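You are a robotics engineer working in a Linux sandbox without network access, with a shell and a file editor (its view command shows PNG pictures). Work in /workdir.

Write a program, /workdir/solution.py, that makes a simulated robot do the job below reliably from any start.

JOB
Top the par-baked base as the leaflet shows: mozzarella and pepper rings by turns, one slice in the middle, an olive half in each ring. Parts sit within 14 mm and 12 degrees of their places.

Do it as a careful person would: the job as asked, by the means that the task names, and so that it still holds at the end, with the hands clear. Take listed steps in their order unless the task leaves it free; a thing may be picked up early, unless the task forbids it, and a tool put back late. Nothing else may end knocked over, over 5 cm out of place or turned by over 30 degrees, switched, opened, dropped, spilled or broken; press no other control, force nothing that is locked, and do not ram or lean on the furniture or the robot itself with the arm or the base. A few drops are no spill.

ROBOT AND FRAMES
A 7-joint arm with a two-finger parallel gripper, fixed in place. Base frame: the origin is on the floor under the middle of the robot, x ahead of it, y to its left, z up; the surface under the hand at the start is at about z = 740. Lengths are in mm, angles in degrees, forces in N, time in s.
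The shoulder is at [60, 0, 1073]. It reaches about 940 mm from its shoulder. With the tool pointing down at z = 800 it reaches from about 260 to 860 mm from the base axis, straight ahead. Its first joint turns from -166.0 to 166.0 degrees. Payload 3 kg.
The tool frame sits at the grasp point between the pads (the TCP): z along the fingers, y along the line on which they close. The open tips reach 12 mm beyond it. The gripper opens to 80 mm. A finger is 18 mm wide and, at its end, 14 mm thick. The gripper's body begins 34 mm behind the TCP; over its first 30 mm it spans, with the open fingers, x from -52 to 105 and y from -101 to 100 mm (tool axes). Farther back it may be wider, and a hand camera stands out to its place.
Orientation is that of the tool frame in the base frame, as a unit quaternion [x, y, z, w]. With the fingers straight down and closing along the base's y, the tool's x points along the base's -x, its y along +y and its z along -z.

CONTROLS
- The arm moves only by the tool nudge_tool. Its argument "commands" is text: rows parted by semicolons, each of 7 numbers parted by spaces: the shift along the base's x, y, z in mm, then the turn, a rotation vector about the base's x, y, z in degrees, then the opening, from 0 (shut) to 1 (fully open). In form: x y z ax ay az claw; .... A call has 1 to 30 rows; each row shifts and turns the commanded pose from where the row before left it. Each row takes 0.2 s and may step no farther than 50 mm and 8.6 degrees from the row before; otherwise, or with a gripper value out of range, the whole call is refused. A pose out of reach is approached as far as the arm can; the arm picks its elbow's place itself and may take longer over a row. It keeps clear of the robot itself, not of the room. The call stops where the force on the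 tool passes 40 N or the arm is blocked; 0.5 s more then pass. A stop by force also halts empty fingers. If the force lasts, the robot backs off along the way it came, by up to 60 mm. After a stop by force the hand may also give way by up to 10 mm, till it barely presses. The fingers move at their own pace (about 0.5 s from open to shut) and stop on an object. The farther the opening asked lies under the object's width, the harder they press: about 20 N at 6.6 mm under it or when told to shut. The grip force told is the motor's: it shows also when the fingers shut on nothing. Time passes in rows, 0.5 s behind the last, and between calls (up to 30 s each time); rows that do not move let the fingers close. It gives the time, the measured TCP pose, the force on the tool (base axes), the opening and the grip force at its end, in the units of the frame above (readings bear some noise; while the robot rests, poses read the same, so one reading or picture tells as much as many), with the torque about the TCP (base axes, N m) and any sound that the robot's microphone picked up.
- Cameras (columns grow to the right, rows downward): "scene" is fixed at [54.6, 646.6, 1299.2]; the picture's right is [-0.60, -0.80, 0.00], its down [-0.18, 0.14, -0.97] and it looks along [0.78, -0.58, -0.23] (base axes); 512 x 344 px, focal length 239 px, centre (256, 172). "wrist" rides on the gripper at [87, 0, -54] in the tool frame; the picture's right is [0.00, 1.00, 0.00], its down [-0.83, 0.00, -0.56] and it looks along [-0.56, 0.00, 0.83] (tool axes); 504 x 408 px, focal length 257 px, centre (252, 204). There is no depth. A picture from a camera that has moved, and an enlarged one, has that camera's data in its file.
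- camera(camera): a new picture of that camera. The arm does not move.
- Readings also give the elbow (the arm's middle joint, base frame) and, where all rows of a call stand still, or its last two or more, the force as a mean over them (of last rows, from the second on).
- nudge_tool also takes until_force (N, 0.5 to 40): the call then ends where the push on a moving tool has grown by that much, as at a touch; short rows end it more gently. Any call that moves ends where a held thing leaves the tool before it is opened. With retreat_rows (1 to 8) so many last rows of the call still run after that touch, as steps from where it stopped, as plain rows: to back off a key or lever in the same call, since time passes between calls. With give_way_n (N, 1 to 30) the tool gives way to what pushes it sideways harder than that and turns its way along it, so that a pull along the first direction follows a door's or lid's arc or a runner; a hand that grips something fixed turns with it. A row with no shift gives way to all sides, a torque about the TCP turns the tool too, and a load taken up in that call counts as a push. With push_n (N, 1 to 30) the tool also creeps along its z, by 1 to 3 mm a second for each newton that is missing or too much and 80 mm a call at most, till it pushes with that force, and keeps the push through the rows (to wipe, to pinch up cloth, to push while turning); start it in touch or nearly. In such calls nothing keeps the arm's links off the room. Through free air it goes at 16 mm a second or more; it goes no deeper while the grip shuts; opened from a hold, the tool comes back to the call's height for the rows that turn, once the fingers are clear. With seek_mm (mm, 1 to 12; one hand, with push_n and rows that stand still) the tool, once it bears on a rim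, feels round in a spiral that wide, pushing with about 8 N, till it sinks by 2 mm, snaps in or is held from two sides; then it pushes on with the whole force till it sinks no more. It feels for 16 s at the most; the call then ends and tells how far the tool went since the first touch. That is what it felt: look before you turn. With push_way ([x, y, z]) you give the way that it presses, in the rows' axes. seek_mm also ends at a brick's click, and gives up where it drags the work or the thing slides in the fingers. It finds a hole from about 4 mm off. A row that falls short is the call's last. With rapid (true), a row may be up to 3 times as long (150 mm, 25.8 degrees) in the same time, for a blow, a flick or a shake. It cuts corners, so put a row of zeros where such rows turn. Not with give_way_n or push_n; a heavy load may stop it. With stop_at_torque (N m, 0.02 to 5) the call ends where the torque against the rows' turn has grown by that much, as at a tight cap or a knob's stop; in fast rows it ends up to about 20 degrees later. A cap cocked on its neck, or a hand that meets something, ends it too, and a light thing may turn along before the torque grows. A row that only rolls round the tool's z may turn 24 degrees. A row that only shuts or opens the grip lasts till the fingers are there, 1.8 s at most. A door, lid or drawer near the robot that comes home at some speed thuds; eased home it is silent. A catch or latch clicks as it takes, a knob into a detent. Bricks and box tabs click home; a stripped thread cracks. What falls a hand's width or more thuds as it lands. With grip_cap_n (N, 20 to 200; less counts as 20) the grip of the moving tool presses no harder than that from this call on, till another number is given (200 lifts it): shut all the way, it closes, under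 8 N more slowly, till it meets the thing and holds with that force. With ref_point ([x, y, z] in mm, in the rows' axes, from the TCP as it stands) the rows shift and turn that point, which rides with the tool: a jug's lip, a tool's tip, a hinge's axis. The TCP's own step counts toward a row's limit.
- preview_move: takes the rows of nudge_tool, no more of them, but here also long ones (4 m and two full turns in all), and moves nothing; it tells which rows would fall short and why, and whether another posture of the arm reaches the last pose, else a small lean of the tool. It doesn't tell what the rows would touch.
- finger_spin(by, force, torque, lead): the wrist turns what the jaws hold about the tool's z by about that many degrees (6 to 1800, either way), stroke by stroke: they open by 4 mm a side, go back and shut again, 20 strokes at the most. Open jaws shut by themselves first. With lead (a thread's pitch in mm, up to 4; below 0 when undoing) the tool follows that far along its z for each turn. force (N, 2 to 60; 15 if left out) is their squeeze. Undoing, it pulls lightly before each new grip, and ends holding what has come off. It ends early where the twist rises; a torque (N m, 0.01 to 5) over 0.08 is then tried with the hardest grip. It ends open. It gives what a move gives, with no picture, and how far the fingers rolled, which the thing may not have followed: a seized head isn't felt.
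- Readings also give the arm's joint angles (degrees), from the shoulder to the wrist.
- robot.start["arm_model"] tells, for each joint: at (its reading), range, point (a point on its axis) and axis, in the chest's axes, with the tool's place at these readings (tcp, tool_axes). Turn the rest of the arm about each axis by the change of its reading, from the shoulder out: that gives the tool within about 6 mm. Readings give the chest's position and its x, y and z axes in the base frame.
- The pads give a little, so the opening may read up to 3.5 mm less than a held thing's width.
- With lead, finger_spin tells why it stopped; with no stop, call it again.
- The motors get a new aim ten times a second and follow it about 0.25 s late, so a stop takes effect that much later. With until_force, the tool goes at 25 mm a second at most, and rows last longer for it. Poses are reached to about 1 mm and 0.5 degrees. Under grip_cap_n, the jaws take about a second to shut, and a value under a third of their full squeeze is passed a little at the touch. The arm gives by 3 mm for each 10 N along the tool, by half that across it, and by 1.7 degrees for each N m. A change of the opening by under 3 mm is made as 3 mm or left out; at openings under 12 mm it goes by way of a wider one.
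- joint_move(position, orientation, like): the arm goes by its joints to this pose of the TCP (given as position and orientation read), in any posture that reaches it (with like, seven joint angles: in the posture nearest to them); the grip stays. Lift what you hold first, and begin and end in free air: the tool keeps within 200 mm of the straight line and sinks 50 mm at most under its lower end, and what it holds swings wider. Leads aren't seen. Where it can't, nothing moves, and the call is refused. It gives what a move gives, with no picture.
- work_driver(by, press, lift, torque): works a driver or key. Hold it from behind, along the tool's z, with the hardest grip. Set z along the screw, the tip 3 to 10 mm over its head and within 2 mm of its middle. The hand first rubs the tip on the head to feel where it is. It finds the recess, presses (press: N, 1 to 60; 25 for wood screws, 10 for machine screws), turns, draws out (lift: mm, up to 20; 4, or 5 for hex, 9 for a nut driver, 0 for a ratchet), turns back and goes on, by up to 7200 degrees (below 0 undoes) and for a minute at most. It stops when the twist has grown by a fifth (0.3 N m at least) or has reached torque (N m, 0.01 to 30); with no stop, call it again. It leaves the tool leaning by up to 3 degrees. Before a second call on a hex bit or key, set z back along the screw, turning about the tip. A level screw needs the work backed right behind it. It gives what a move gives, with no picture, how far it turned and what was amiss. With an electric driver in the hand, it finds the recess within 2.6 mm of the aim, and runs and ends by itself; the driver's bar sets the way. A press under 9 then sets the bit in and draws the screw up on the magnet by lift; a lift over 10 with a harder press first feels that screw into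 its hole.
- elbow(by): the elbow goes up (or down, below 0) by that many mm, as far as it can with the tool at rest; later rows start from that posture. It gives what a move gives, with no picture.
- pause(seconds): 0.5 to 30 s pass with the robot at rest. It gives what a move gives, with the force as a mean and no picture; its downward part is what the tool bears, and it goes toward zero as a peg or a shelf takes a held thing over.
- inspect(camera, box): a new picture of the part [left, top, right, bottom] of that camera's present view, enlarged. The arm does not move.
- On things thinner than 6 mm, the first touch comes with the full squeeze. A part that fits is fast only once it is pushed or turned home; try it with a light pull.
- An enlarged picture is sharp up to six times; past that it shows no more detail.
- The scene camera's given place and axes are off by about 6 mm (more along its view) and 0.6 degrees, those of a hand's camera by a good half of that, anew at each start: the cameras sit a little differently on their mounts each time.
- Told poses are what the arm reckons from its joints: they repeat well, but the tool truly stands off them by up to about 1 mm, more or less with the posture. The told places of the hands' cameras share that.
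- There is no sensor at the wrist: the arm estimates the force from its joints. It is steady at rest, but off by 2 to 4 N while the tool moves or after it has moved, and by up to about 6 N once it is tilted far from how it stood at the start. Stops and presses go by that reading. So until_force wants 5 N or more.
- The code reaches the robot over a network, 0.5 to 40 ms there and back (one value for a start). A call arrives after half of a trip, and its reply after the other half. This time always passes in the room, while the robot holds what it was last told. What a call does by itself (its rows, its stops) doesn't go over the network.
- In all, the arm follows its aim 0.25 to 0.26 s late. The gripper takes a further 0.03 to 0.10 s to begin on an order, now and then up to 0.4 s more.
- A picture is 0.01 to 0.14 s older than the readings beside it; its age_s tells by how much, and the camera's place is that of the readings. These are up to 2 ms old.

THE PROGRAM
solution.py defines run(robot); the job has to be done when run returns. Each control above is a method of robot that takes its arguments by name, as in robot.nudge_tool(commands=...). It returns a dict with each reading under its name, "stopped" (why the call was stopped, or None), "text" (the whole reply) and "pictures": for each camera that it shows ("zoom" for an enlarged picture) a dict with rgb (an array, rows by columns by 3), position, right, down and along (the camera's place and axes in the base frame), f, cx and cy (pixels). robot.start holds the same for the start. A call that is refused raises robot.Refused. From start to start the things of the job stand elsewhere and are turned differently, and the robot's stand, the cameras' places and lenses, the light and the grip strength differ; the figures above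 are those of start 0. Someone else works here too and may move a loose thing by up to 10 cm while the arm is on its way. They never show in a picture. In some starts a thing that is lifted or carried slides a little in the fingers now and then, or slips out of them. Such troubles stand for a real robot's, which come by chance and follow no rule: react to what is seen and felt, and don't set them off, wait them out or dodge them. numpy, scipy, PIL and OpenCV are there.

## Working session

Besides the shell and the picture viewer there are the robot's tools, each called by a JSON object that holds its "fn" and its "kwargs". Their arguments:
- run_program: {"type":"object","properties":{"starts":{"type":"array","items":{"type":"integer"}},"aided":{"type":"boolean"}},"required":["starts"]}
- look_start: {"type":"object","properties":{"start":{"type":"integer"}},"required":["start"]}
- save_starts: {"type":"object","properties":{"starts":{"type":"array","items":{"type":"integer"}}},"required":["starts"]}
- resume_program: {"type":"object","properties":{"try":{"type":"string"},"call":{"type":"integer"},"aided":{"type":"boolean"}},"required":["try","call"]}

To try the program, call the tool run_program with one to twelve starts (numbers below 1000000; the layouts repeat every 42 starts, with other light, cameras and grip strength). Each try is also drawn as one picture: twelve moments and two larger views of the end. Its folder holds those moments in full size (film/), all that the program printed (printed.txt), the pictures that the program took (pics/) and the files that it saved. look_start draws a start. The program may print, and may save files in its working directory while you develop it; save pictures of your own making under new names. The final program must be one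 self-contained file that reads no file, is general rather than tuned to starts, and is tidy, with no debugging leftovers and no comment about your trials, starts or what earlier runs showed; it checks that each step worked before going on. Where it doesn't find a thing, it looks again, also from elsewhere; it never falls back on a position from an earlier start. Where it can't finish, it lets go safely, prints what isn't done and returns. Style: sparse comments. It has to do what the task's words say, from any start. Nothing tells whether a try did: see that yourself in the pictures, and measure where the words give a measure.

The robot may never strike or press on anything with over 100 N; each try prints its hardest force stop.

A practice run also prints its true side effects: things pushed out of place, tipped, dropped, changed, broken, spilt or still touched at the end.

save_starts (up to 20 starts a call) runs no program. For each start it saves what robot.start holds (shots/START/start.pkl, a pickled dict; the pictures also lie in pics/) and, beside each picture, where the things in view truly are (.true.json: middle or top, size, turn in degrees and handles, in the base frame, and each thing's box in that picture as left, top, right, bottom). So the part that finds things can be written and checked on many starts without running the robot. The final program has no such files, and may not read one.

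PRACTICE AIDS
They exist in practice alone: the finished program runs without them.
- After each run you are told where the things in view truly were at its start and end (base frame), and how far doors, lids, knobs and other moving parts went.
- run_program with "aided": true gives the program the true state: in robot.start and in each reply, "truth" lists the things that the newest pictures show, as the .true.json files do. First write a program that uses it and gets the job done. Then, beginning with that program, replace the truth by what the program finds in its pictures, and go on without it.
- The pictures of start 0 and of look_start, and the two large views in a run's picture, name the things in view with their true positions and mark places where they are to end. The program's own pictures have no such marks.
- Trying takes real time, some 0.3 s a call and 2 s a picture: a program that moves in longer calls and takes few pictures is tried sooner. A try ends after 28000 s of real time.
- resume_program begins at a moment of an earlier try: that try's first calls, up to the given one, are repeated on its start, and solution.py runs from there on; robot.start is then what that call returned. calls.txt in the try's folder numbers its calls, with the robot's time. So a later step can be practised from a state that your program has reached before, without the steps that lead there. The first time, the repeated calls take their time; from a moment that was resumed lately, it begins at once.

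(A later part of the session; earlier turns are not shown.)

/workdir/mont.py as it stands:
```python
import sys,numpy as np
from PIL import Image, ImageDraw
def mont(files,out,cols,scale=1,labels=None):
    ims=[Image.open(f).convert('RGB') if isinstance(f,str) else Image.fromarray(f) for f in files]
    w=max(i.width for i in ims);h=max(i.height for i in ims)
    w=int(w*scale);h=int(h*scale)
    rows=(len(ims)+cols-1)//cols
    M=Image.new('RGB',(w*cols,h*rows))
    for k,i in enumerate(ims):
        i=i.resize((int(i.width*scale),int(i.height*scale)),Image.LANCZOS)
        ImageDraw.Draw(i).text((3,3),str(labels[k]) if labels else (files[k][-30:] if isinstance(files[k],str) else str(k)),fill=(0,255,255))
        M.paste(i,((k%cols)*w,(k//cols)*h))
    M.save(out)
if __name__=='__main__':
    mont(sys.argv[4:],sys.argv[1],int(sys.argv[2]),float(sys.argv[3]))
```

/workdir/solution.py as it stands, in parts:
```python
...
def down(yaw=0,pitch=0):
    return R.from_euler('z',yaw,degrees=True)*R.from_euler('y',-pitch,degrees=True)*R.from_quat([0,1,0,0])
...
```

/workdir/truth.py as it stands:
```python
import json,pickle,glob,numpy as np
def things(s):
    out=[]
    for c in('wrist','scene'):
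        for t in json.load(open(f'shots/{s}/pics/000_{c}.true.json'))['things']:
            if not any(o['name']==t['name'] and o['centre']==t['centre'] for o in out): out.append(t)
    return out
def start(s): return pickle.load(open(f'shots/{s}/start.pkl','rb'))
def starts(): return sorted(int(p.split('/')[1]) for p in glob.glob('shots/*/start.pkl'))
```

View /tmp/m.png

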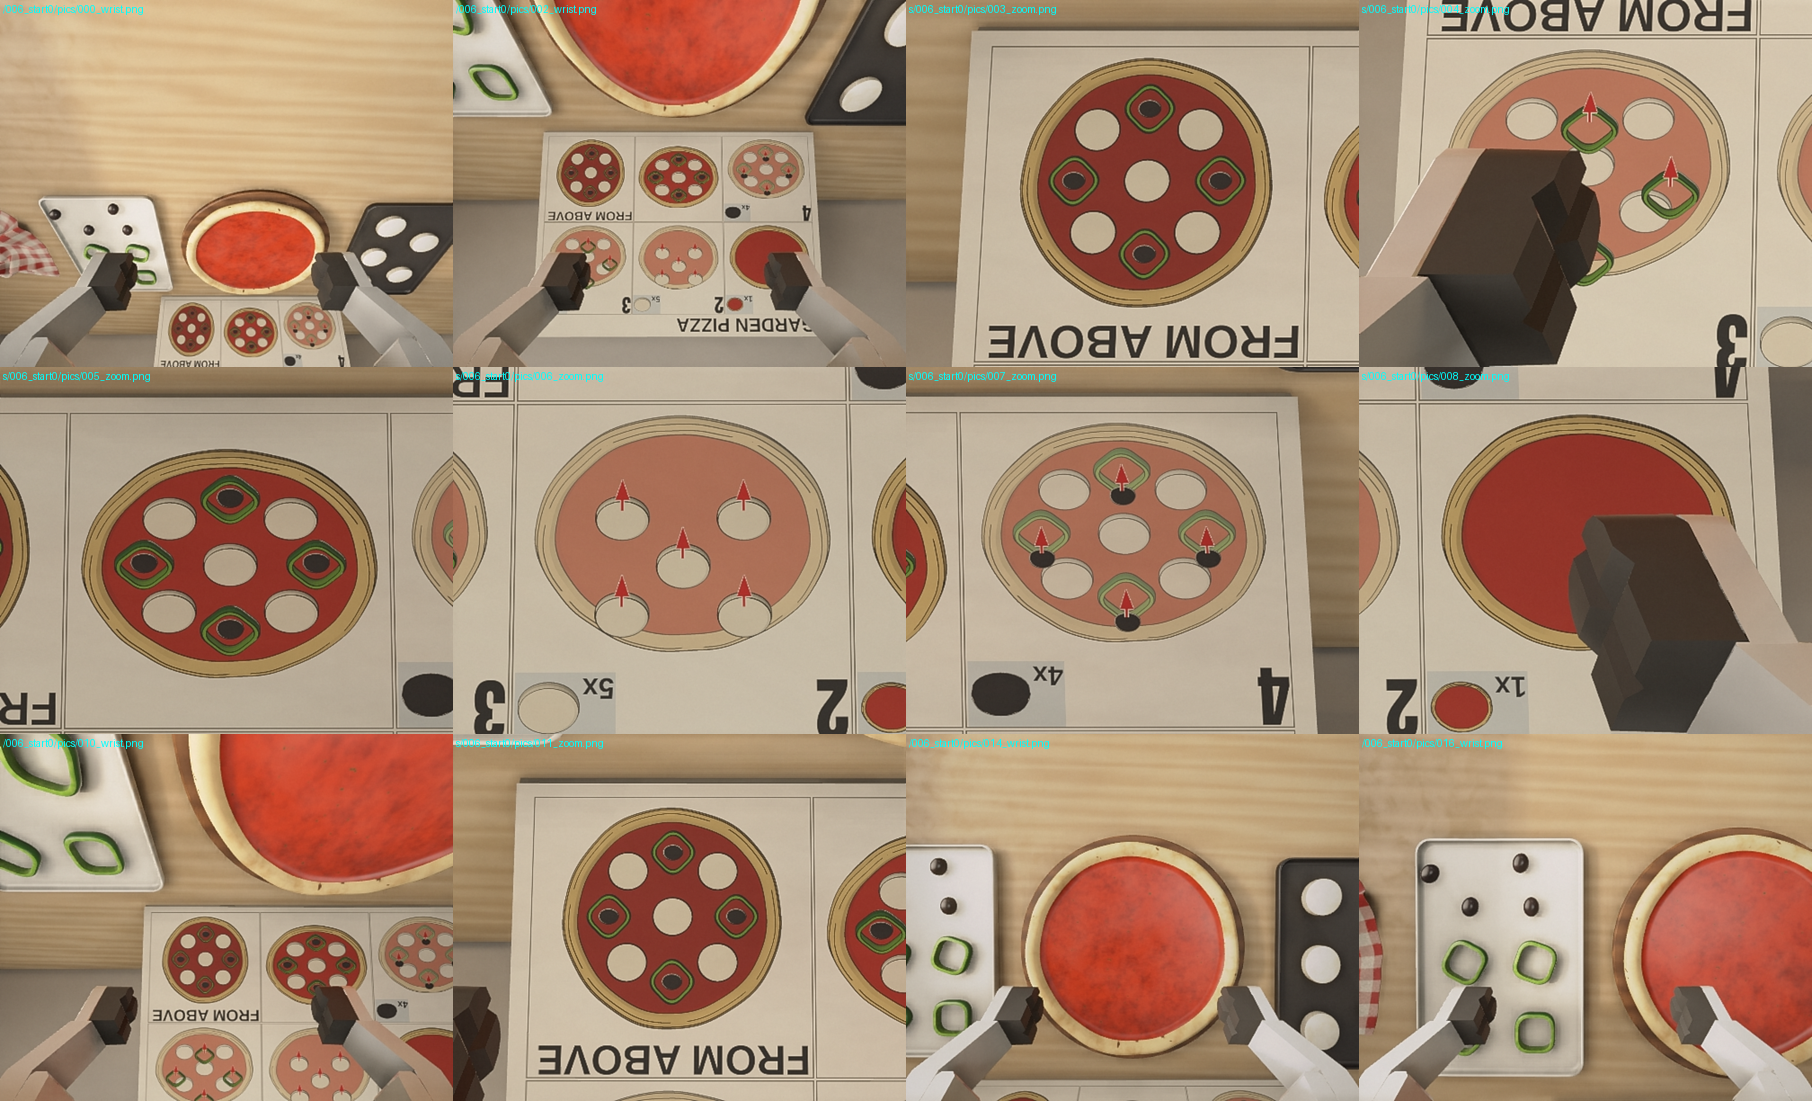

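View /tmp/m2.png

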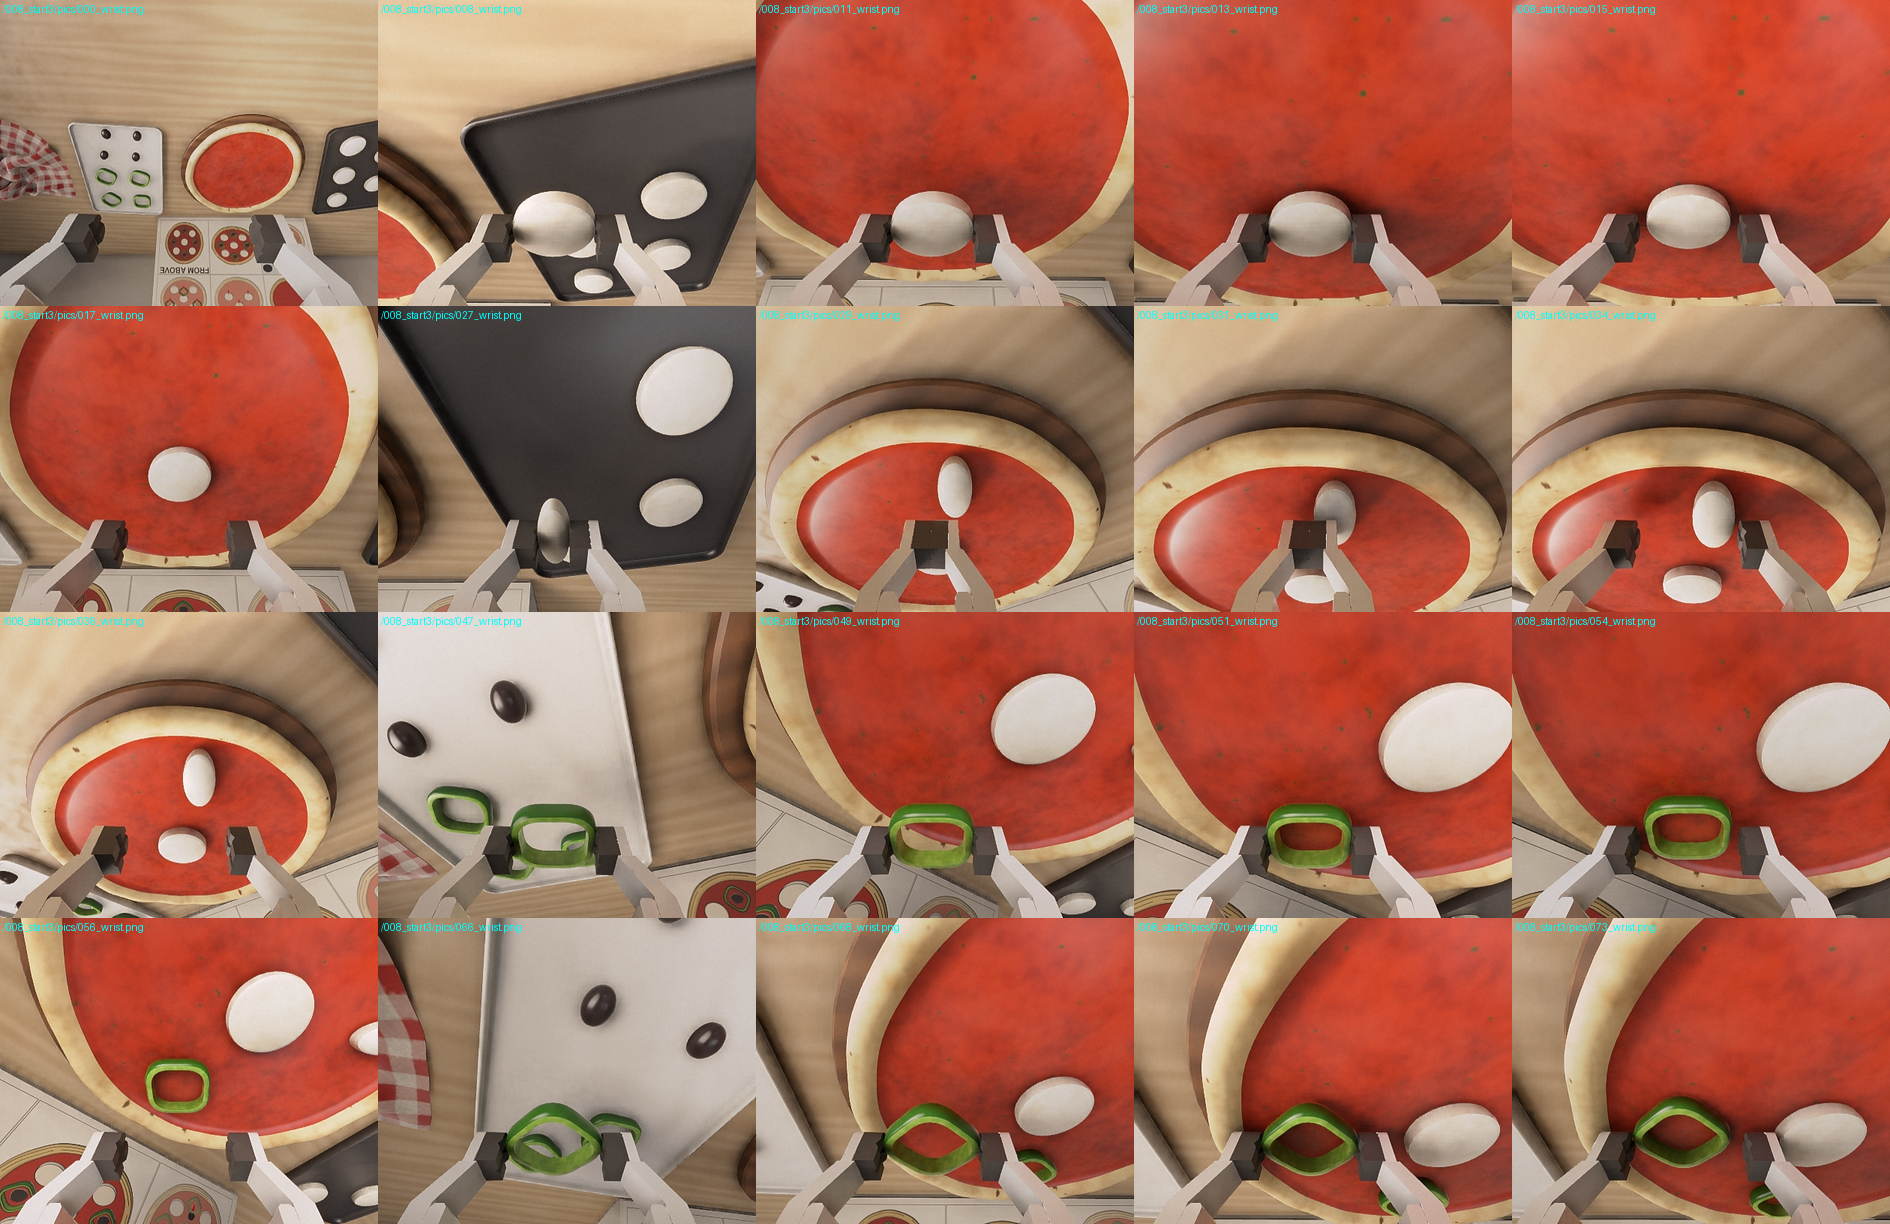

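```bash
cd /workdir; python3 -c "
from truth import *
import numpy as np
for s in range(0,42):
    st=start(s); T=things(s)
    b=[t for t in T if 'base' in t['name']][0]
    print(s,st['position'],st['orientation'],b['centre'][:2],b['yaw'],len(T),round(st['pictures']['wrist']['f']))
"
mkdir -p dev
cat > dev/collect.py <<'EOF'
import numpy as np, json
from scipy.spatial.transform import Rotation
SHOULDER=np.array([60,0,1073.])
def attitude(yaw,tilt):
    return Rotation.from_euler('ZY',[yaw,180-tilt],degrees=True)
def azimuth(p): return np.degrees(np.arctan2(p[1],p[0]))
def stretch(p,z):
    d=p-207*z-SHOULDER; a=d@z
    return np.hypot(a,np.linalg.norm(d-a*z)-88)
class Arm:
    def __init__(s,robot):
        s.robot=robot; s.now=robot.start; s.p=np.array(s.now['position'],float); s.q=Rotation.from_quat(s.now['orientation'])
        x=s.q.apply([0,1,0]); s.yaw=np.degrees(np.arctan2(-x[0],x[1])); s.tilt=0; s.w=80
    def move(s,p,yaw,tilt,w=None):
        if w: s.w=w
        a=np.array([np.hypot(*s.p[:2]),azimuth(s.p),s.p[2],s.yaw,s.tilt]); b=np.array([np.hypot(*p[:2]),azimuth(p),p[2],yaw,tilt])
        way=[]
        for t in np.linspace(0,1,200)[1:]:
            r,az,z,y,ti=a+(b-a)*t; q=attitude(y,ti); zt=q.apply([0,0,1])
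            while True:
                P=np.array([r*np.cos(np.radians(az)),r*np.sin(np.radians(az)),z])
                if stretch(P,zt)<712: break
                r-=2
            way.append((P,q))
        rows=[]
        for i,(P,q) in enumerate(way):
            n=way[min(i+1,len(way)-1)]
            if i==len(way)-1 or np.linalg.norm(n[0]-s.p)>45 or (n[1]*s.q.inv()).magnitude()>np.radians(8.3):
                rows.append(' '.join('%.4f'%v for v in [*(P-s.p),*(q*s.q.inv()).as_rotvec(degrees=True),s.w/80])); s.p,s.q=P,q
        rows.append('0 0 0 0 0 0 %.4f'%(s.w/80))
        while rows:
            s.now=s.robot.nudge_tool(commands=';'.join(rows[:30])); rows=rows[30:]
            if s.now['stopped']: print('STOP',s.now['stopped'])
        s.yaw,s.tilt=yaw,tilt
        e=np.array(s.now['position'])-s.p
        if np.linalg.norm(e)>1.5: print('err',e.round(1),s.now['joint angles'])
    def aim(s,P,yaw,tilt,dist,w=None):
        s.move(np.array(P,float)-attitude(yaw,tilt).apply(np.array([87,0,-54])+dist*np.array([-.56,0,.83])),yaw,tilt,w)
def run(robot):
    a=Arm(robot); known=[]
    def look():
        r=robot.camera(camera='wrist')
        for t in r['truth']:
            if not any(k['name']==t['name'] and np.hypot(k['centre'][0]-t['centre'][0],k['centre'][1]-t['centre'][1])<3 for k in known): known.append(t)
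        log.append(dict(position=list(map(float,r['pictures']['wrist']['position'])),tcp=r['position'],q=r['orientation'],opening=r['opening'],truth=r['truth']))
        return r['pictures']['wrist']
    def zoom(pic,P,half):
        d=np.array(P)-pic['position']; z=d@pic['along']; u=pic['cx']+pic['f']*(d@pic['right'])/z; v=pic['cy']+pic['f']*(d@pic['down'])/z
        robot.inspect(camera='wrist',box=[int(u-half*1.235),int(v-half),int(u+half*1.235),int(v+half)])
    log=[]
    b=[t for t in robot.start['truth'] if 'base' in t['name']][0]; c=np.array(b['centre']); ang=b['yaw']+90
    left=np.array([-np.sin(np.radians(ang)),np.cos(np.radians(ang)),0])
    a.aim(c,azimuth(c),-20,350); look()
    a.aim(c-275*left,ang,-20,350); look()
    near=lambda n:min((t for t in known if n in t['name']),key=lambda t:np.hypot(*t['centre'][:2]))
    for t in sorted((t for t in known if 'olive' in t['name']),key=lambda t:t['centre'][0])[::3]:
        P=t['centre']; y=(t['yaw']-ang+90)%180-90+ang
        a.aim(P,y,0,160,30); zoom(look(),P,34)
    P=near('ring')['centre']
    for y in (-90,30,150):
        a.aim(P,azimuth(P)+y,0,170,80); pic=look()
    zoom(pic,P,55)
    a.aim(c+275*left,ang,-20,350); look()
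    P=near('mozz')['centre']
    for y in (-90,30,150):
        a.aim(P,azimuth(P)+y,0,170,56); look()
    json.dump(log,open('log.json','w'),default=float)
EOF
cp dev/collect.py solution.py; python3 -c "
import sys; sys.path.insert(0,'dev')
from collect import *; from lib0 import down
print((attitude(30,20)*down(30,20).inv()).magnitude())"
```

```text
0 [437.9, -75.1, 992.4] [0.001, 1.0, 0.0, -0.001] [712.0, -20.0] -90.0 16 257
1.766354016019247e-16Traceback (most recent call last):
  File "<string>", line 6, in <module>
    b=[t for t in T if 'base' in t['name']][0]
      ~~~~~~~~~~~~~~~~~~~~~~~~~~~~~~~~~~~~~^^^
IndexError: list index out of range
```

{"fn": "run_program", "kwargs": {"starts": [4,6,21], "aided": true}}

```text
start 4: the program crashed; ended at 0 s after 0 calls; force stops 0; side effects: none; picture: runs/016_start4/film.png
truly, at the start (base frame, mm): mozzarella slice middle [619.0, 328.0, 749.0], turned -53.0 degrees; mozzarella slice middle [672.0, 401.0, 749.0], turned 45.0 degrees; mozzarella slice middle [704.0, 316.0, 749.0], turned 1.0 degrees; mozzarella slice middle [757.0, 389.0, 749.0], turned 163.0 degrees; mozzarella slice middle [788.0, 304.0, 749.0], turned -170.0 degrees; green pepper ring middle [800.0, -147.0, 748.0], turned 46.0 degrees; green pepper ring middle [811.0, -243.0, 748.0], turned -25.0 degrees; green pepper ring middle [720.0, -149.0, 748.0], turned 27.0 degrees; green pepper ring middle [722.0, -229.0, 748.0], turned 19.0 degrees; black olive half middle [657.0, -156.0, 749.0], turned 180.0 degrees; black olive half middle [659.0, -226.0, 749.0], turned 170.0 degrees; black olive half middle [569.0, -205.0, 745.0], turned -61.0 degrees; black olive half middle [617.0, -227.0, 749.0], turned 167.0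 degrees
truly, at the end (base frame, mm): mozzarella slice middle [619.0, 328.0, 749.0], turned -53.0 degrees; mozzarella slice middle [672.0, 401.0, 749.0], turned 45.0 degrees; mozzarella slice middle [704.0, 316.0, 749.0], turned 1.0 degrees; mozzarella slice middle [757.0, 389.0, 749.0], turned 163.0 degrees; mozzarella slice middle [788.0, 304.0, 749.0], turned -170.0 degrees; green pepper ring middle [800.0, -147.0, 748.0], turned 46.0 degrees; green pepper ring middle [811.0, -243.0, 748.0], turned -25.0 degrees; green pepper ring middle [720.0, -149.0, 748.0], turned 27.0 degrees; green pepper ring middle [722.0, -229.0, 748.0], turned 19.0 degrees; black olive half middle [657.0, -156.0, 749.0], turned 180.0 degrees; black olive half middle [659.0, -226.0, 749.0], turned 170.0 degrees; black olive half middle [569.0, -205.0, 745.0], turned -61.0 degrees; black olive half middle [617.0, -227.0, 749.0], turned 167.0 degrees
Traceback (most recent call last):
  File "solution.py", line 51, in run
    b=[t for t in robot.start['truth'] if 'base' in t['name']][0]; c=np.array(b['centre']); ang=b['yaw']+90
      ~~~~~~~~~~~~~~~~~~~~~~~~~~~~~~~~~~~~~~~~~~~~~~~~~~~~~~~~^^^
IndexError: list index out of range

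start 6: the program crashed; ended at 0 s after 0 calls; force stops 0; side effects: none; picture: runs/016_start6/film.png
truly, at the start (base frame, mm): mozzarella slice middle [336.0, 568.0, 749.0], turned 1.0 degrees; green pepper ring middle [786.0, 386.0, 748.0], turned -119.0 degrees; green pepper ring middle [843.0, 313.0, 748.0], turned 139.0 degrees; green pepper ring middle [730.0, 309.0, 748.0], turned 73.0 degrees; green pepper ring middle [789.0, 255.0, 748.0], turned 64.0 degrees; black olive half middle [691.0, 260.0, 749.0], turned -135.0 degrees; black olive half middle [742.0, 212.0, 749.0], turned -145.0 degrees; black olive half middle [664.0, 211.0, 749.0], turned 49.0 degrees; black olive half middle [734.0, 162.0, 749.0], turned -78.0 degrees; white tray middle [756.0, 278.0, 745.0], turned -43.0 degrees
truly, at the end (base frame, mm): mozzarella slice middle [336.0, 568.0, 749.0], turned 1.0 degrees; green pepper ring middle [786.0, 386.0, 748.0], turned -119.0 degrees; green pepper ring middle [843.0, 313.0, 748.0], turned 139.0 degrees; green pepper ring middle [730.0, 309.0, 748.0], turned 73.0 degrees; green pepper ring middle [789.0, 255.0, 748.0], turned 64.0 degrees; black olive half middle [691.0, 260.0, 749.0], turned -135.0 degrees; black olive half middle [742.0, 212.0, 749.0], turned -145.0 degrees; black olive half middle [664.0, 211.0, 749.0], turned 49.0 degrees; black olive half middle [734.0, 162.0, 749.0], turned -78.0 degrees; white tray middle [756.0, 278.0, 745.0], turned -43.0 degrees
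Traceback (most recent call last):
  File "solution.py", line 51, in run
    b=[t for t in robot.start['truth'] if 'base' in t['name']][0]; c=np.array(b['centre']); ang=b['yaw']+90
      ~~~~~~~~~~~~~~~~~~~~~~~~~~~~~~~~~~~~~~~~~~~~~~~~~~~~~~~~^^^
IndexError: list index out of range

start 21: the program crashed; ended at 2 s after 2 calls; force stops 0; side effects: none; picture: runs/016_start21/film.png
truly, at the start (base frame, mm): mozzarella slice middle [190.0, 683.0, 749.0], turned -48.0 degrees; mozzarella slice middle [161.0, 780.0, 749.0], turned 100.0 degrees; mozzarella slice middle [249.0, 757.0, 749.0], turned 57.0 degrees; mozzarella slice middle [220.0, 843.0, 749.0], turned -142.0 degrees; mozzarella slice middle [307.0, 820.0, 749.0], turned -115.0 degrees; green pepper ring middle [643.0, 496.0, 748.0], turned 91.0 degrees; green pepper ring middle [721.0, 428.0, 748.0], turned -151.0 degrees; green pepper ring middle [587.0, 438.0, 748.0], turned 72.0 degrees; green pepper ring middle [646.0, 383.0, 748.0], turned 63.0 degrees; black olive half middle [548.0, 389.0, 749.0], turned -135.0 degrees; black olive half middle [599.0, 341.0, 749.0], turned -145.0 degrees; black olive half middle [519.0, 358.0, 749.0], turned -147.0 degrees; black olive half middle [570.0, 310.0, 749.0], turned -148.0 degrees; par-baked base middle [412.0, 595.0, 759.0], turned -45.0 degrees; round serving board middle [412.0, 595.0, 746.0], turned -45.0 degrees; white tray middle [613.0, 407.0, 745.0], turned -43.0 degrees
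truly, at the end (base frame, mm): mozzarella slice middle [190.0, 683.0, 749.0], turned -48.0 degrees; mozzarella slice middle [161.0, 780.0, 749.0], turned 100.0 degrees; mozzarella slice middle [249.0, 757.0, 749.0], turned 57.0 degrees; mozzarella slice middle [220.0, 843.0, 749.0], turned -142.0 degrees; mozzarella slice middle [307.0, 820.0, 749.0], turned -115.0 degrees; green pepper ring middle [643.0, 496.0, 748.0], turned 91.0 degrees; green pepper ring middle [721.0, 428.0, 748.0], turned -151.0 degrees; green pepper ring middle [587.0, 438.0, 748.0], turned 72.0 degrees; green pepper ring middle [646.0, 383.0, 748.0], turned 63.0 degrees; black olive half middle [548.0, 389.0, 749.0], turned -135.0 degrees; black olive half middle [599.0, 341.0, 749.0], turned -145.0 degrees; black olive half middle [519.0, 358.0, 749.0], turned -147.0 degrees; black olive half middle [570.0, 310.0, 749.0], turned -148.0 degrees; par-baked base middle [412.0, 595.0, 759.0], turned -45.0 degrees; round serving board middle [412.0, 595.0, 746.0], turned -45.0 degrees; garden pizza leaflet middle [609.0, 770.0, 873.0], turned -44.0 degrees
Traceback (most recent call last):
  File "solution.py", line 53, in run
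    a.aim(c,azimuth(c),-20,350); look()
                                 ~~~~^^
  File "solution.py", line 45, in look
    log.append(dict(position=list(map(float,r['pictures']['wrist']['position'])),tcp=r['position'],q=r['orientation'],opening=r['opening'],truth=r['truth']))
                                                                                     ~^^^^^^^^^^^^
KeyError: 'position'
```

```bash
cd /workdir; python3 - <<'EOF'
import re
s=open('dev/collect.py').read()
s=s.replace("tcp=r['position'],q=r['orientation'],opening=r['opening']","tcp=a.now['position'],q=a.now['orientation'],opening=a.now['opening']")
s=s.replace("""    b=[t for t in robot.start['truth'] if 'base' in t['name']][0];""","""    known+=robot.start['truth']
    for az in (0,40,-40):
        if any('base' in t['name'] for t in known): break
        a.move(np.array([420*np.cos(np.radians(az)),420*np.sin(np.radians(az)),1080]),az,0); look()
    b=[t for t in known if 'base' in t['name']][0];""")
open('dev/collect.py','w').write(s)
EOF
cp dev/collect.py solution.py
python3 -c "
from truth import *
import numpy as np
for s in range(0,42):
    st=start(s); T=things(s)
    b=[t for t in T if 'base' in t['name']]
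    print(s,st['position'],st['orientation'],b and (b[0]['centre'][:2],b[0]['yaw']),len(T),round(st['pictures']['wrist']['f']))
"; python3 mont.py /tmp/m.png 7 0.52 $(for s in $(seq 0 41); do echo shots/$s/pics/000_scene.png; done)
```

```text
0 [437.9, -75.1, 992.4] [0.001, 1.0, 0.0, -0.001] ([712.0, -20.0], -90.0) 16 257
1 [-37.9, -524.1, 1077.4] [0.0, 1.0, 0.0, 0.0] [] 13 257
2 [367.3, -419.6, 1046.1] [0.0, 1.0, 0.0, 0.0] [] 13 257
3 [461.8, -148.9, 1045.1] [0.0, 1.0, 0.0, 0.0] ([662.0, -20.0], -90.0) 16 257
4 [312.3, -250.8, 1012.5] [0.0, 1.0, 0.0, 0.0] [] 13 257
5 [278.0, 431.3, 1049.9] [0.002, 1.0, 0.0, 0.0] ([412.0, 595.0], -45.0) 15 257
6 [550.4, 67.5, 998.7] [0.0, 1.0, 0.0, 0.0] [] 10 257
7 [399.5, 274.8, 1067.3] [-0.001, 1.0, 0.0, 0.0] [] 9 257
8 [400.5, -86.3, 1076.6] [0.0, 1.0, 0.0, 0.0] ([662.0, -70.0], -90.0) 15 257
9 [369.3, -306.5, 1065.2] [-0.001, 1.0, 0.0, 0.001] [] 14 257
10 [265.0, 457.6, 994.7] [0.0, 1.0, 0.0, 0.0] ([412.0, 595.0], -45.0) 16 257
11 [481.8, 68.9, 1014.0] [0.0, 1.0, 0.0, 0.0] [] 14 257
12 [416.1, 148.5, 1019.7] [0.0, 1.0, 0.0, 0.0] ([712.0, -20.0], -90.0) 16 257
13 [380.5, 81.0, 1077.4] [0.001, 1.0, 0.0, 0.001] [] 13 257
14 [381.4, 86.2, 1090.3] [0.0, 1.0, 0.0, 0.0] ([662.0, 80.0], -90.0) 15 257
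15 [428.7, 277.8, 1048.6] [0.0, 1.0, 0.0, 0.0] [] 14 257
16 [452.6, 175.8, 1003.1] [0.0, 1.0, 0.0, 0.0] ([482.0, 525.0], -45.0) 13 257
17 [551.0, 36.1, 1042.4] [0.001, 1.0, 0.001, 0.0] ([662.0, -20.0], -90.0) 15 257
18 [391.1, 287.4, 1084.8] [0.0, 1.0, 0.0, 0.0] [] 10 257
19 [296.1, -255.9, 1025.1] [0.0, 1.0, 0.0, 0.0] [] 13 257
20 [343.9, -435.8, 1067.1] [0.0, 1.0, 0.0, 0.0] [] 13 257
21 [391.9, 400.0, 1038.5] [0.0, 1.0, 0.0, 0.0] ([412.0, 595.0], -45.0) 16 257
22 [381.3, 130.8, 1032.1] [0.001, 1.0, 0.0, 0.0] [] 13 257
23 [398.7, 98.7, 1089.7] [0.0, 1.0, 0.0, -0.001] [] 13 257
24 [464.5, 139.4, 994.4] [0.0, 1.0, 0.0, 0.0] ([662.0, -20.0], -90.0) 14 257
25 [356.3, 363.9, 1083.1] [0.0, 1.0, 0.0, 0.001] ([553.0, 454.0], -45.0) 16 257
26 [468.7, 125.4, 1051.0] [0.0, 1.0, 0.0, 0.0] ([712.0, -70.0], -90.0) 16 257
27 [357.7, -328.1, 1040.9] [-0.001, 1.0, 0.0, 0.0] [] 14 257
28 [402.9, 116.2, 989.8] [-0.001, 1.0, 0.0, 0.0] ([662.0, 30.0], -90.0) 15 257
29 [469.4, -70.3, 1011.3] [0.0, 1.0, 0.0, 0.0] ([662.0, -70.0], -90.0) 16 257
30 [458.5, -59.8, 1082.7] [0.0, 1.0, 0.0, 0.0] ([712.0, -20.0], -90.0) 15 257
31 [554.5, 67.2, 1062.0] [0.001, 1.0, 0.0, -0.001] ([662.0, 30.0], -90.0) 16 257
32 [521.9, 64.4, 1095.6] [0.0, 1.0, 0.0, 0.0] ([712.0, 80.0], -90.0) 15 257
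33 [463.5, -46.0, 1087.0] [0.0, 1.0, 0.0, 0.001] ([662.0, -20.0], -90.0) 15 257
34 [393.0, -130.8, 1018.7] [0.0, 1.0, 0.0, 0.0] ([662.0, 30.0], -90.0) 16 257
35 [429.3, -32.8, 1091.2] [0.0, 1.0, 0.0, 0.0] ([662.0, -20.0], -90.0) 15 257
36 [436.7, 215.7, 1058.6] [-0.001, 1.0, 0.0, 0.0] ([662.0, 80.0], -90.0) 15 257
37 [374.0, 309.1, 1079.9] [0.0, 1.0, 0.0, 0.0] [] 10 257
38 [409.0, 351.3, 1051.4] [0.0, 1.0, 0.0, 0.0] [] 10 257
39 [327.6, -348.5, 1015.8] [-0.001, 1.0, 0.001, -0.001] [] 13 257
40 [471.5, 103.0, 1025.2] [0.001, 1.0, 0.001, 0.0] ([662.0, -20.0], -90.0) 16 257
41 [120.2, 468.8, 1029.0] [-0.001, 1.0, 0.001, 0.0] ([412.0, 595.0], -45.0) 16 257
```

View /tmp/m.png

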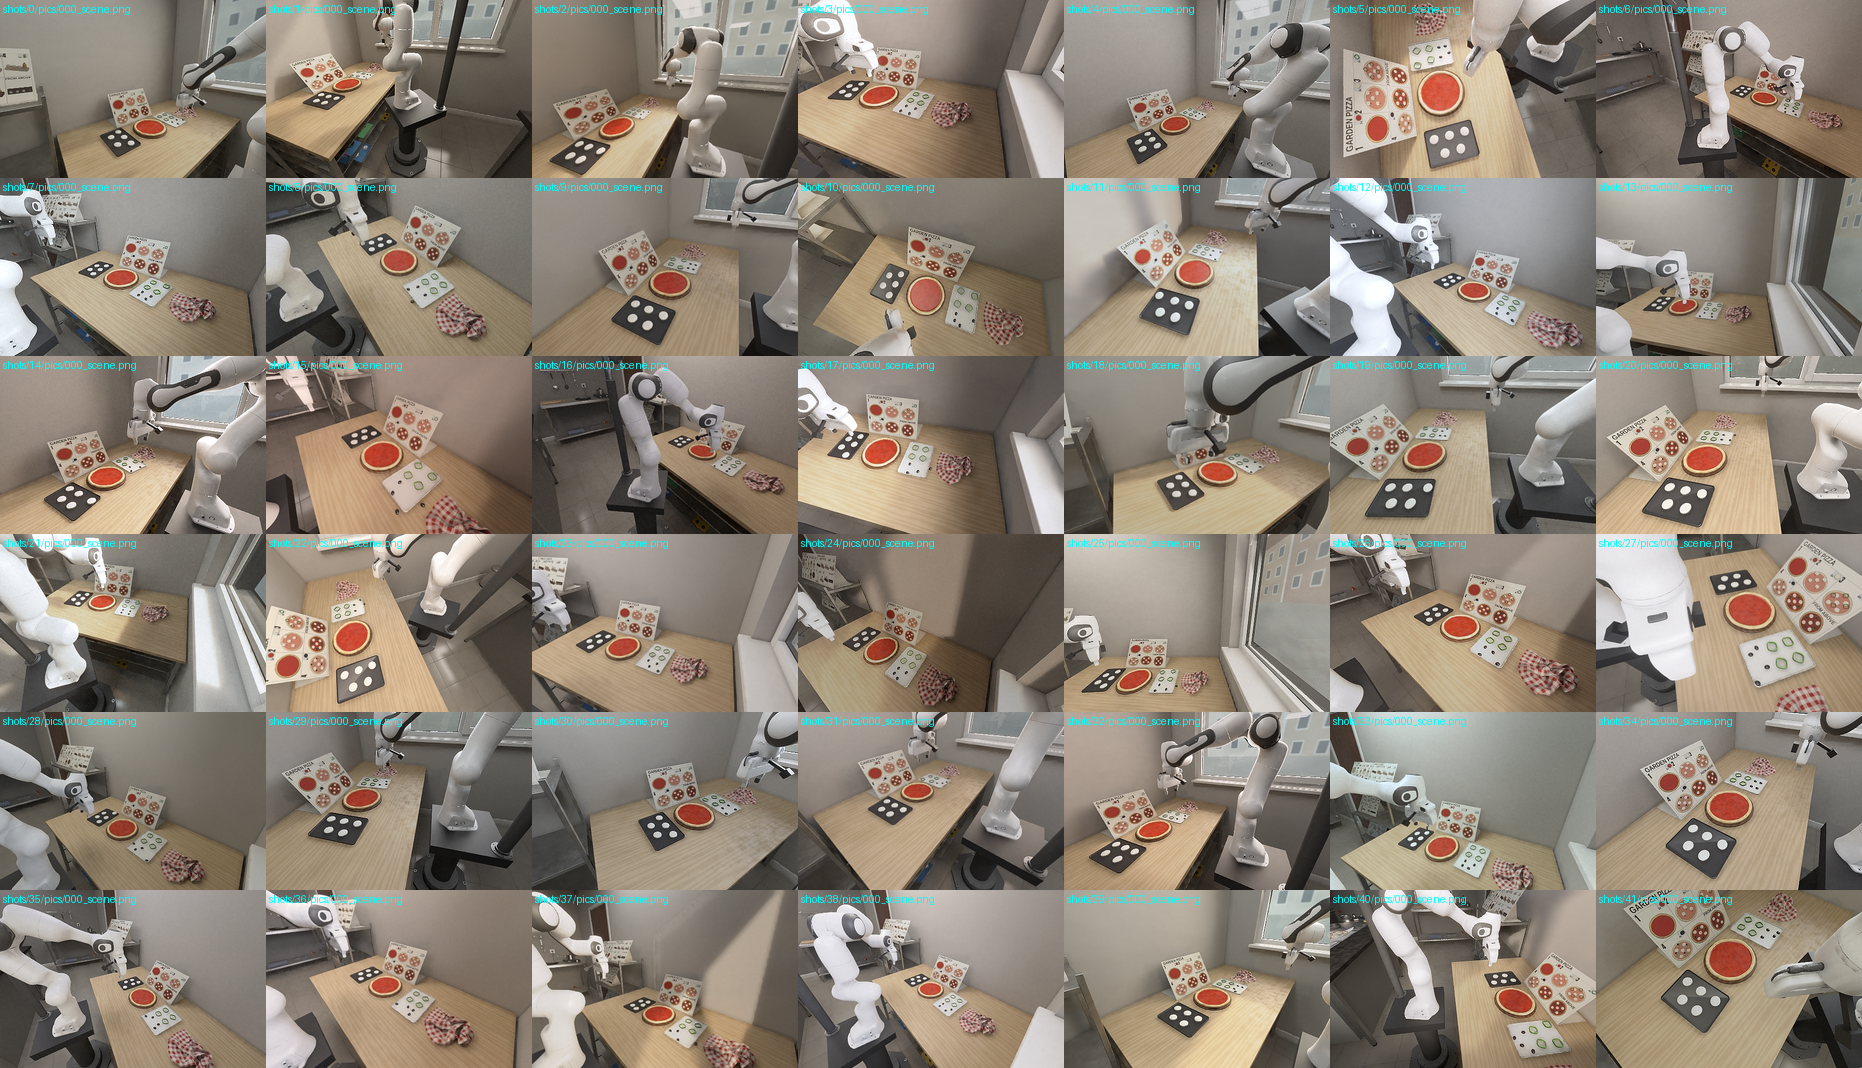

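{"fn": "run_program", "kwargs": {"starts": [4,6,21], "aided": true}}

```text
start 4: the program ran to its end; ended at 37 s after 27 calls; force stops 0; side effects: none; picture: runs/017_start4/film.png
truly, at the start (base frame, mm): mozzarella slice middle [619.0, 328.0, 749.0], turned -53.0 degrees; mozzarella slice middle [672.0, 401.0, 749.0], turned 45.0 degrees; mozzarella slice middle [704.0, 316.0, 749.0], turned 1.0 degrees; mozzarella slice middle [757.0, 389.0, 749.0], turned 163.0 degrees; mozzarella slice middle [788.0, 304.0, 749.0], turned -170.0 degrees; green pepper ring middle [800.0, -147.0, 748.0], turned 46.0 degrees; green pepper ring middle [811.0, -243.0, 748.0], turned -25.0 degrees; green pepper ring middle [720.0, -149.0, 748.0], turned 27.0 degrees; green pepper ring middle [722.0, -229.0, 748.0], turned 19.0 degrees; black olive half middle [657.0, -156.0, 749.0], turned 180.0 degrees; black olive half middle [659.0, -226.0, 749.0], turned 170.0 degrees; black olive half middle [569.0, -205.0, 745.0], turned -61.0 degrees; black olive half middle [617.0, -227.0, 749.0], turned 167.0 degrees
truly, at the end (base frame, mm): mozzarella slice middle [619.0, 328.0, 749.0], turned -53.0 degrees; mozzarella slice middle [672.0, 401.0, 749.0], turned 45.0 degrees; mozzarella slice middle [704.0, 316.0, 749.0], turned 1.0 degrees; mozzarella slice middle [757.0, 389.0, 749.0], turned 163.0 degrees; green pepper ring middle [720.0, -149.0, 748.0], turned 27.0 degrees; black olive half middle [657.0, -156.0, 749.0], turned 180.0 degrees; black tray middle [709.0, 355.0, 745.0], turned -98.0 degrees; par-baked base middle [712.0, 80.0, 759.0], turned -90.0 degrees; round serving board middle [712.0, 80.0, 746.0], turned -90.0 degrees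; garden pizza leaflet middle [974.0, 120.0, 873.0], turned -89.0 degrees
err [ 1.1  0.3 -1.6] [-5.3, 42.8, 38.8, 104.4, -36.8, 45.8, -5.6]
err [ 0.6 -0.1 -1.6] [-16.4, 55.2, 55.1, 99.2, -54.2, 56.2, -117.9]

start 6: the program ran to its end; ended at 37 s after 29 calls; force stops 0; side effects: none; picture: runs/017_start6/film.png
truly, at the start (base frame, mm): mozzarella slice middle [336.0, 568.0, 749.0], turned 1.0 degrees; green pepper ring middle [786.0, 386.0, 748.0], turned -119.0 degrees; green pepper ring middle [843.0, 313.0, 748.0], turned 139.0 degrees; green pepper ring middle [730.0, 309.0, 748.0], turned 73.0 degrees; green pepper ring middle [789.0, 255.0, 748.0], turned 64.0 degrees; black olive half middle [691.0, 260.0, 749.0], turned -135.0 degrees; black olive half middle [742.0, 212.0, 749.0], turned -145.0 degrees; black olive half middle [664.0, 211.0, 749.0], turned 49.0 degrees; black olive half middle [734.0, 162.0, 749.0], turned -78.0 degrees; white tray middle [756.0, 278.0, 745.0], turned -43.0 degrees
truly, at the end (base frame, mm): mozzarella slice middle [336.0, 568.0, 749.0], turned 1.0 degrees; mozzarella slice middle [308.0, 654.0, 749.0], turned 99.0 degrees; mozzarella slice middle [395.0, 629.0, 749.0], turned 55.0 degrees; mozzarella slice middle [381.0, 723.0, 749.0], turned -145.0 degrees; green pepper ring middle [786.0, 386.0, 748.0], turned -119.0 degrees; green pepper ring middle [843.0, 313.0, 748.0], turned 139.0 degrees; green pepper ring middle [730.0, 309.0, 748.0], turned 73.0 degrees; green pepper ring middle [789.0, 255.0, 748.0], turned 64.0 degrees; black olive half middle [691.0, 260.0, 749.0], turned -135.0 degrees; black tray middle [367.0, 657.0, 745.0], turned -44.0 degrees; par-baked base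 middle [553.0, 454.0, 759.0], turned -45.0 degrees; round serving board middle [553.0, 454.0, 746.0], turned -45.0 degrees; breadbox middle [302.0, 486.0, 540.0], turned -45.0 degrees; garden pizza leaflet middle [744.0, 645.0, 873.0], turned -45.0 degrees
err [1.5 1.4 0.4] [21.1, 47.3, 47.6, 103.8, -45.2, 50.1, -118.8]

start 21: the program ran to its end; ended at 34 s after 25 calls; force stops 0; side effects: none; picture: runs/017_start21/film.png
truly, at the start (base frame, mm): mozzarella slice middle [190.0, 683.0, 749.0], turned -48.0 degrees; mozzarella slice middle [161.0, 780.0, 749.0], turned 100.0 degrees; mozzarella slice middle [249.0, 757.0, 749.0], turned 57.0 degrees; mozzarella slice middle [220.0, 843.0, 749.0], turned -142.0 degrees; mozzarella slice middle [307.0, 820.0, 749.0], turned -115.0 degrees; green pepper ring middle [643.0, 496.0, 748.0], turned 91.0 degrees; green pepper ring middle [721.0, 428.0, 748.0], turned -151.0 degrees; green pepper ring middle [587.0, 438.0, 748.0], turned 72.0 degrees; green pepper ring middle [646.0, 383.0, 748.0], turned 63.0 degrees; black olive half middle [548.0, 389.0, 749.0], turned -135.0 degrees; black olive half middle [599.0, 341.0, 749.0], turned -145.0 degrees; black olive half middle [519.0, 358.0, 749.0], turned -147.0 degrees; black olive half middle [570.0, 310.0, 749.0], turned -148.0 degrees; par-baked base middle [412.0, 595.0, 759.0], turned -45.0 degrees; round serving board middle [412.0, 595.0, 746.0], turned -45.0 degrees; white tray middle [613.0, 407.0, 745.0], turned -43.0 degrees
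truly, at the end (base frame, mm): mozzarella slice middle [190.0, 683.0, 749.0], turned -48.0 degrees; mozzarella slice middle [161.0, 780.0, 749.0], turned 100.0 degrees; mozzarella slice middle [249.0, 757.0, 749.0], turned 57.0 degrees; mozzarella slice middle [307.0, 820.0, 749.0], turned -115.0 degrees; green pepper ring middle [643.0, 496.0, 748.0], turned 91.0 degrees; green pepper ring middle [721.0, 428.0, 748.0], turned -151.0 degrees; green pepper ring middle [587.0, 438.0, 748.0], turned 72.0 degrees; green pepper ring middle [646.0, 383.0, 748.0], turned 63.0 degrees; black olive half middle [548.0, 389.0, 749.0], turned -135.0 degrees; black tray middle [220.0, 784.0, 745.0], turned -43.0 degrees; par-baked base middle [412.0, 595.0, 759.0], turned -45.0 degrees; round serving board middle [412.0, 595.0, 746.0], turned -45.0 degrees; garden pizza leaflet middle [609.0, 770.0, 873.0], turned -44.0 degrees
err [-1.1  1.1  0.1] [16.9, 45.9, 27.1, 91.7, -26.1, 48.7, -132.4]
err [-1.1  1.  -0.2] [70.6, 53.2, 14.1, 43.9, 0.2, 100.0, 35.6]
```

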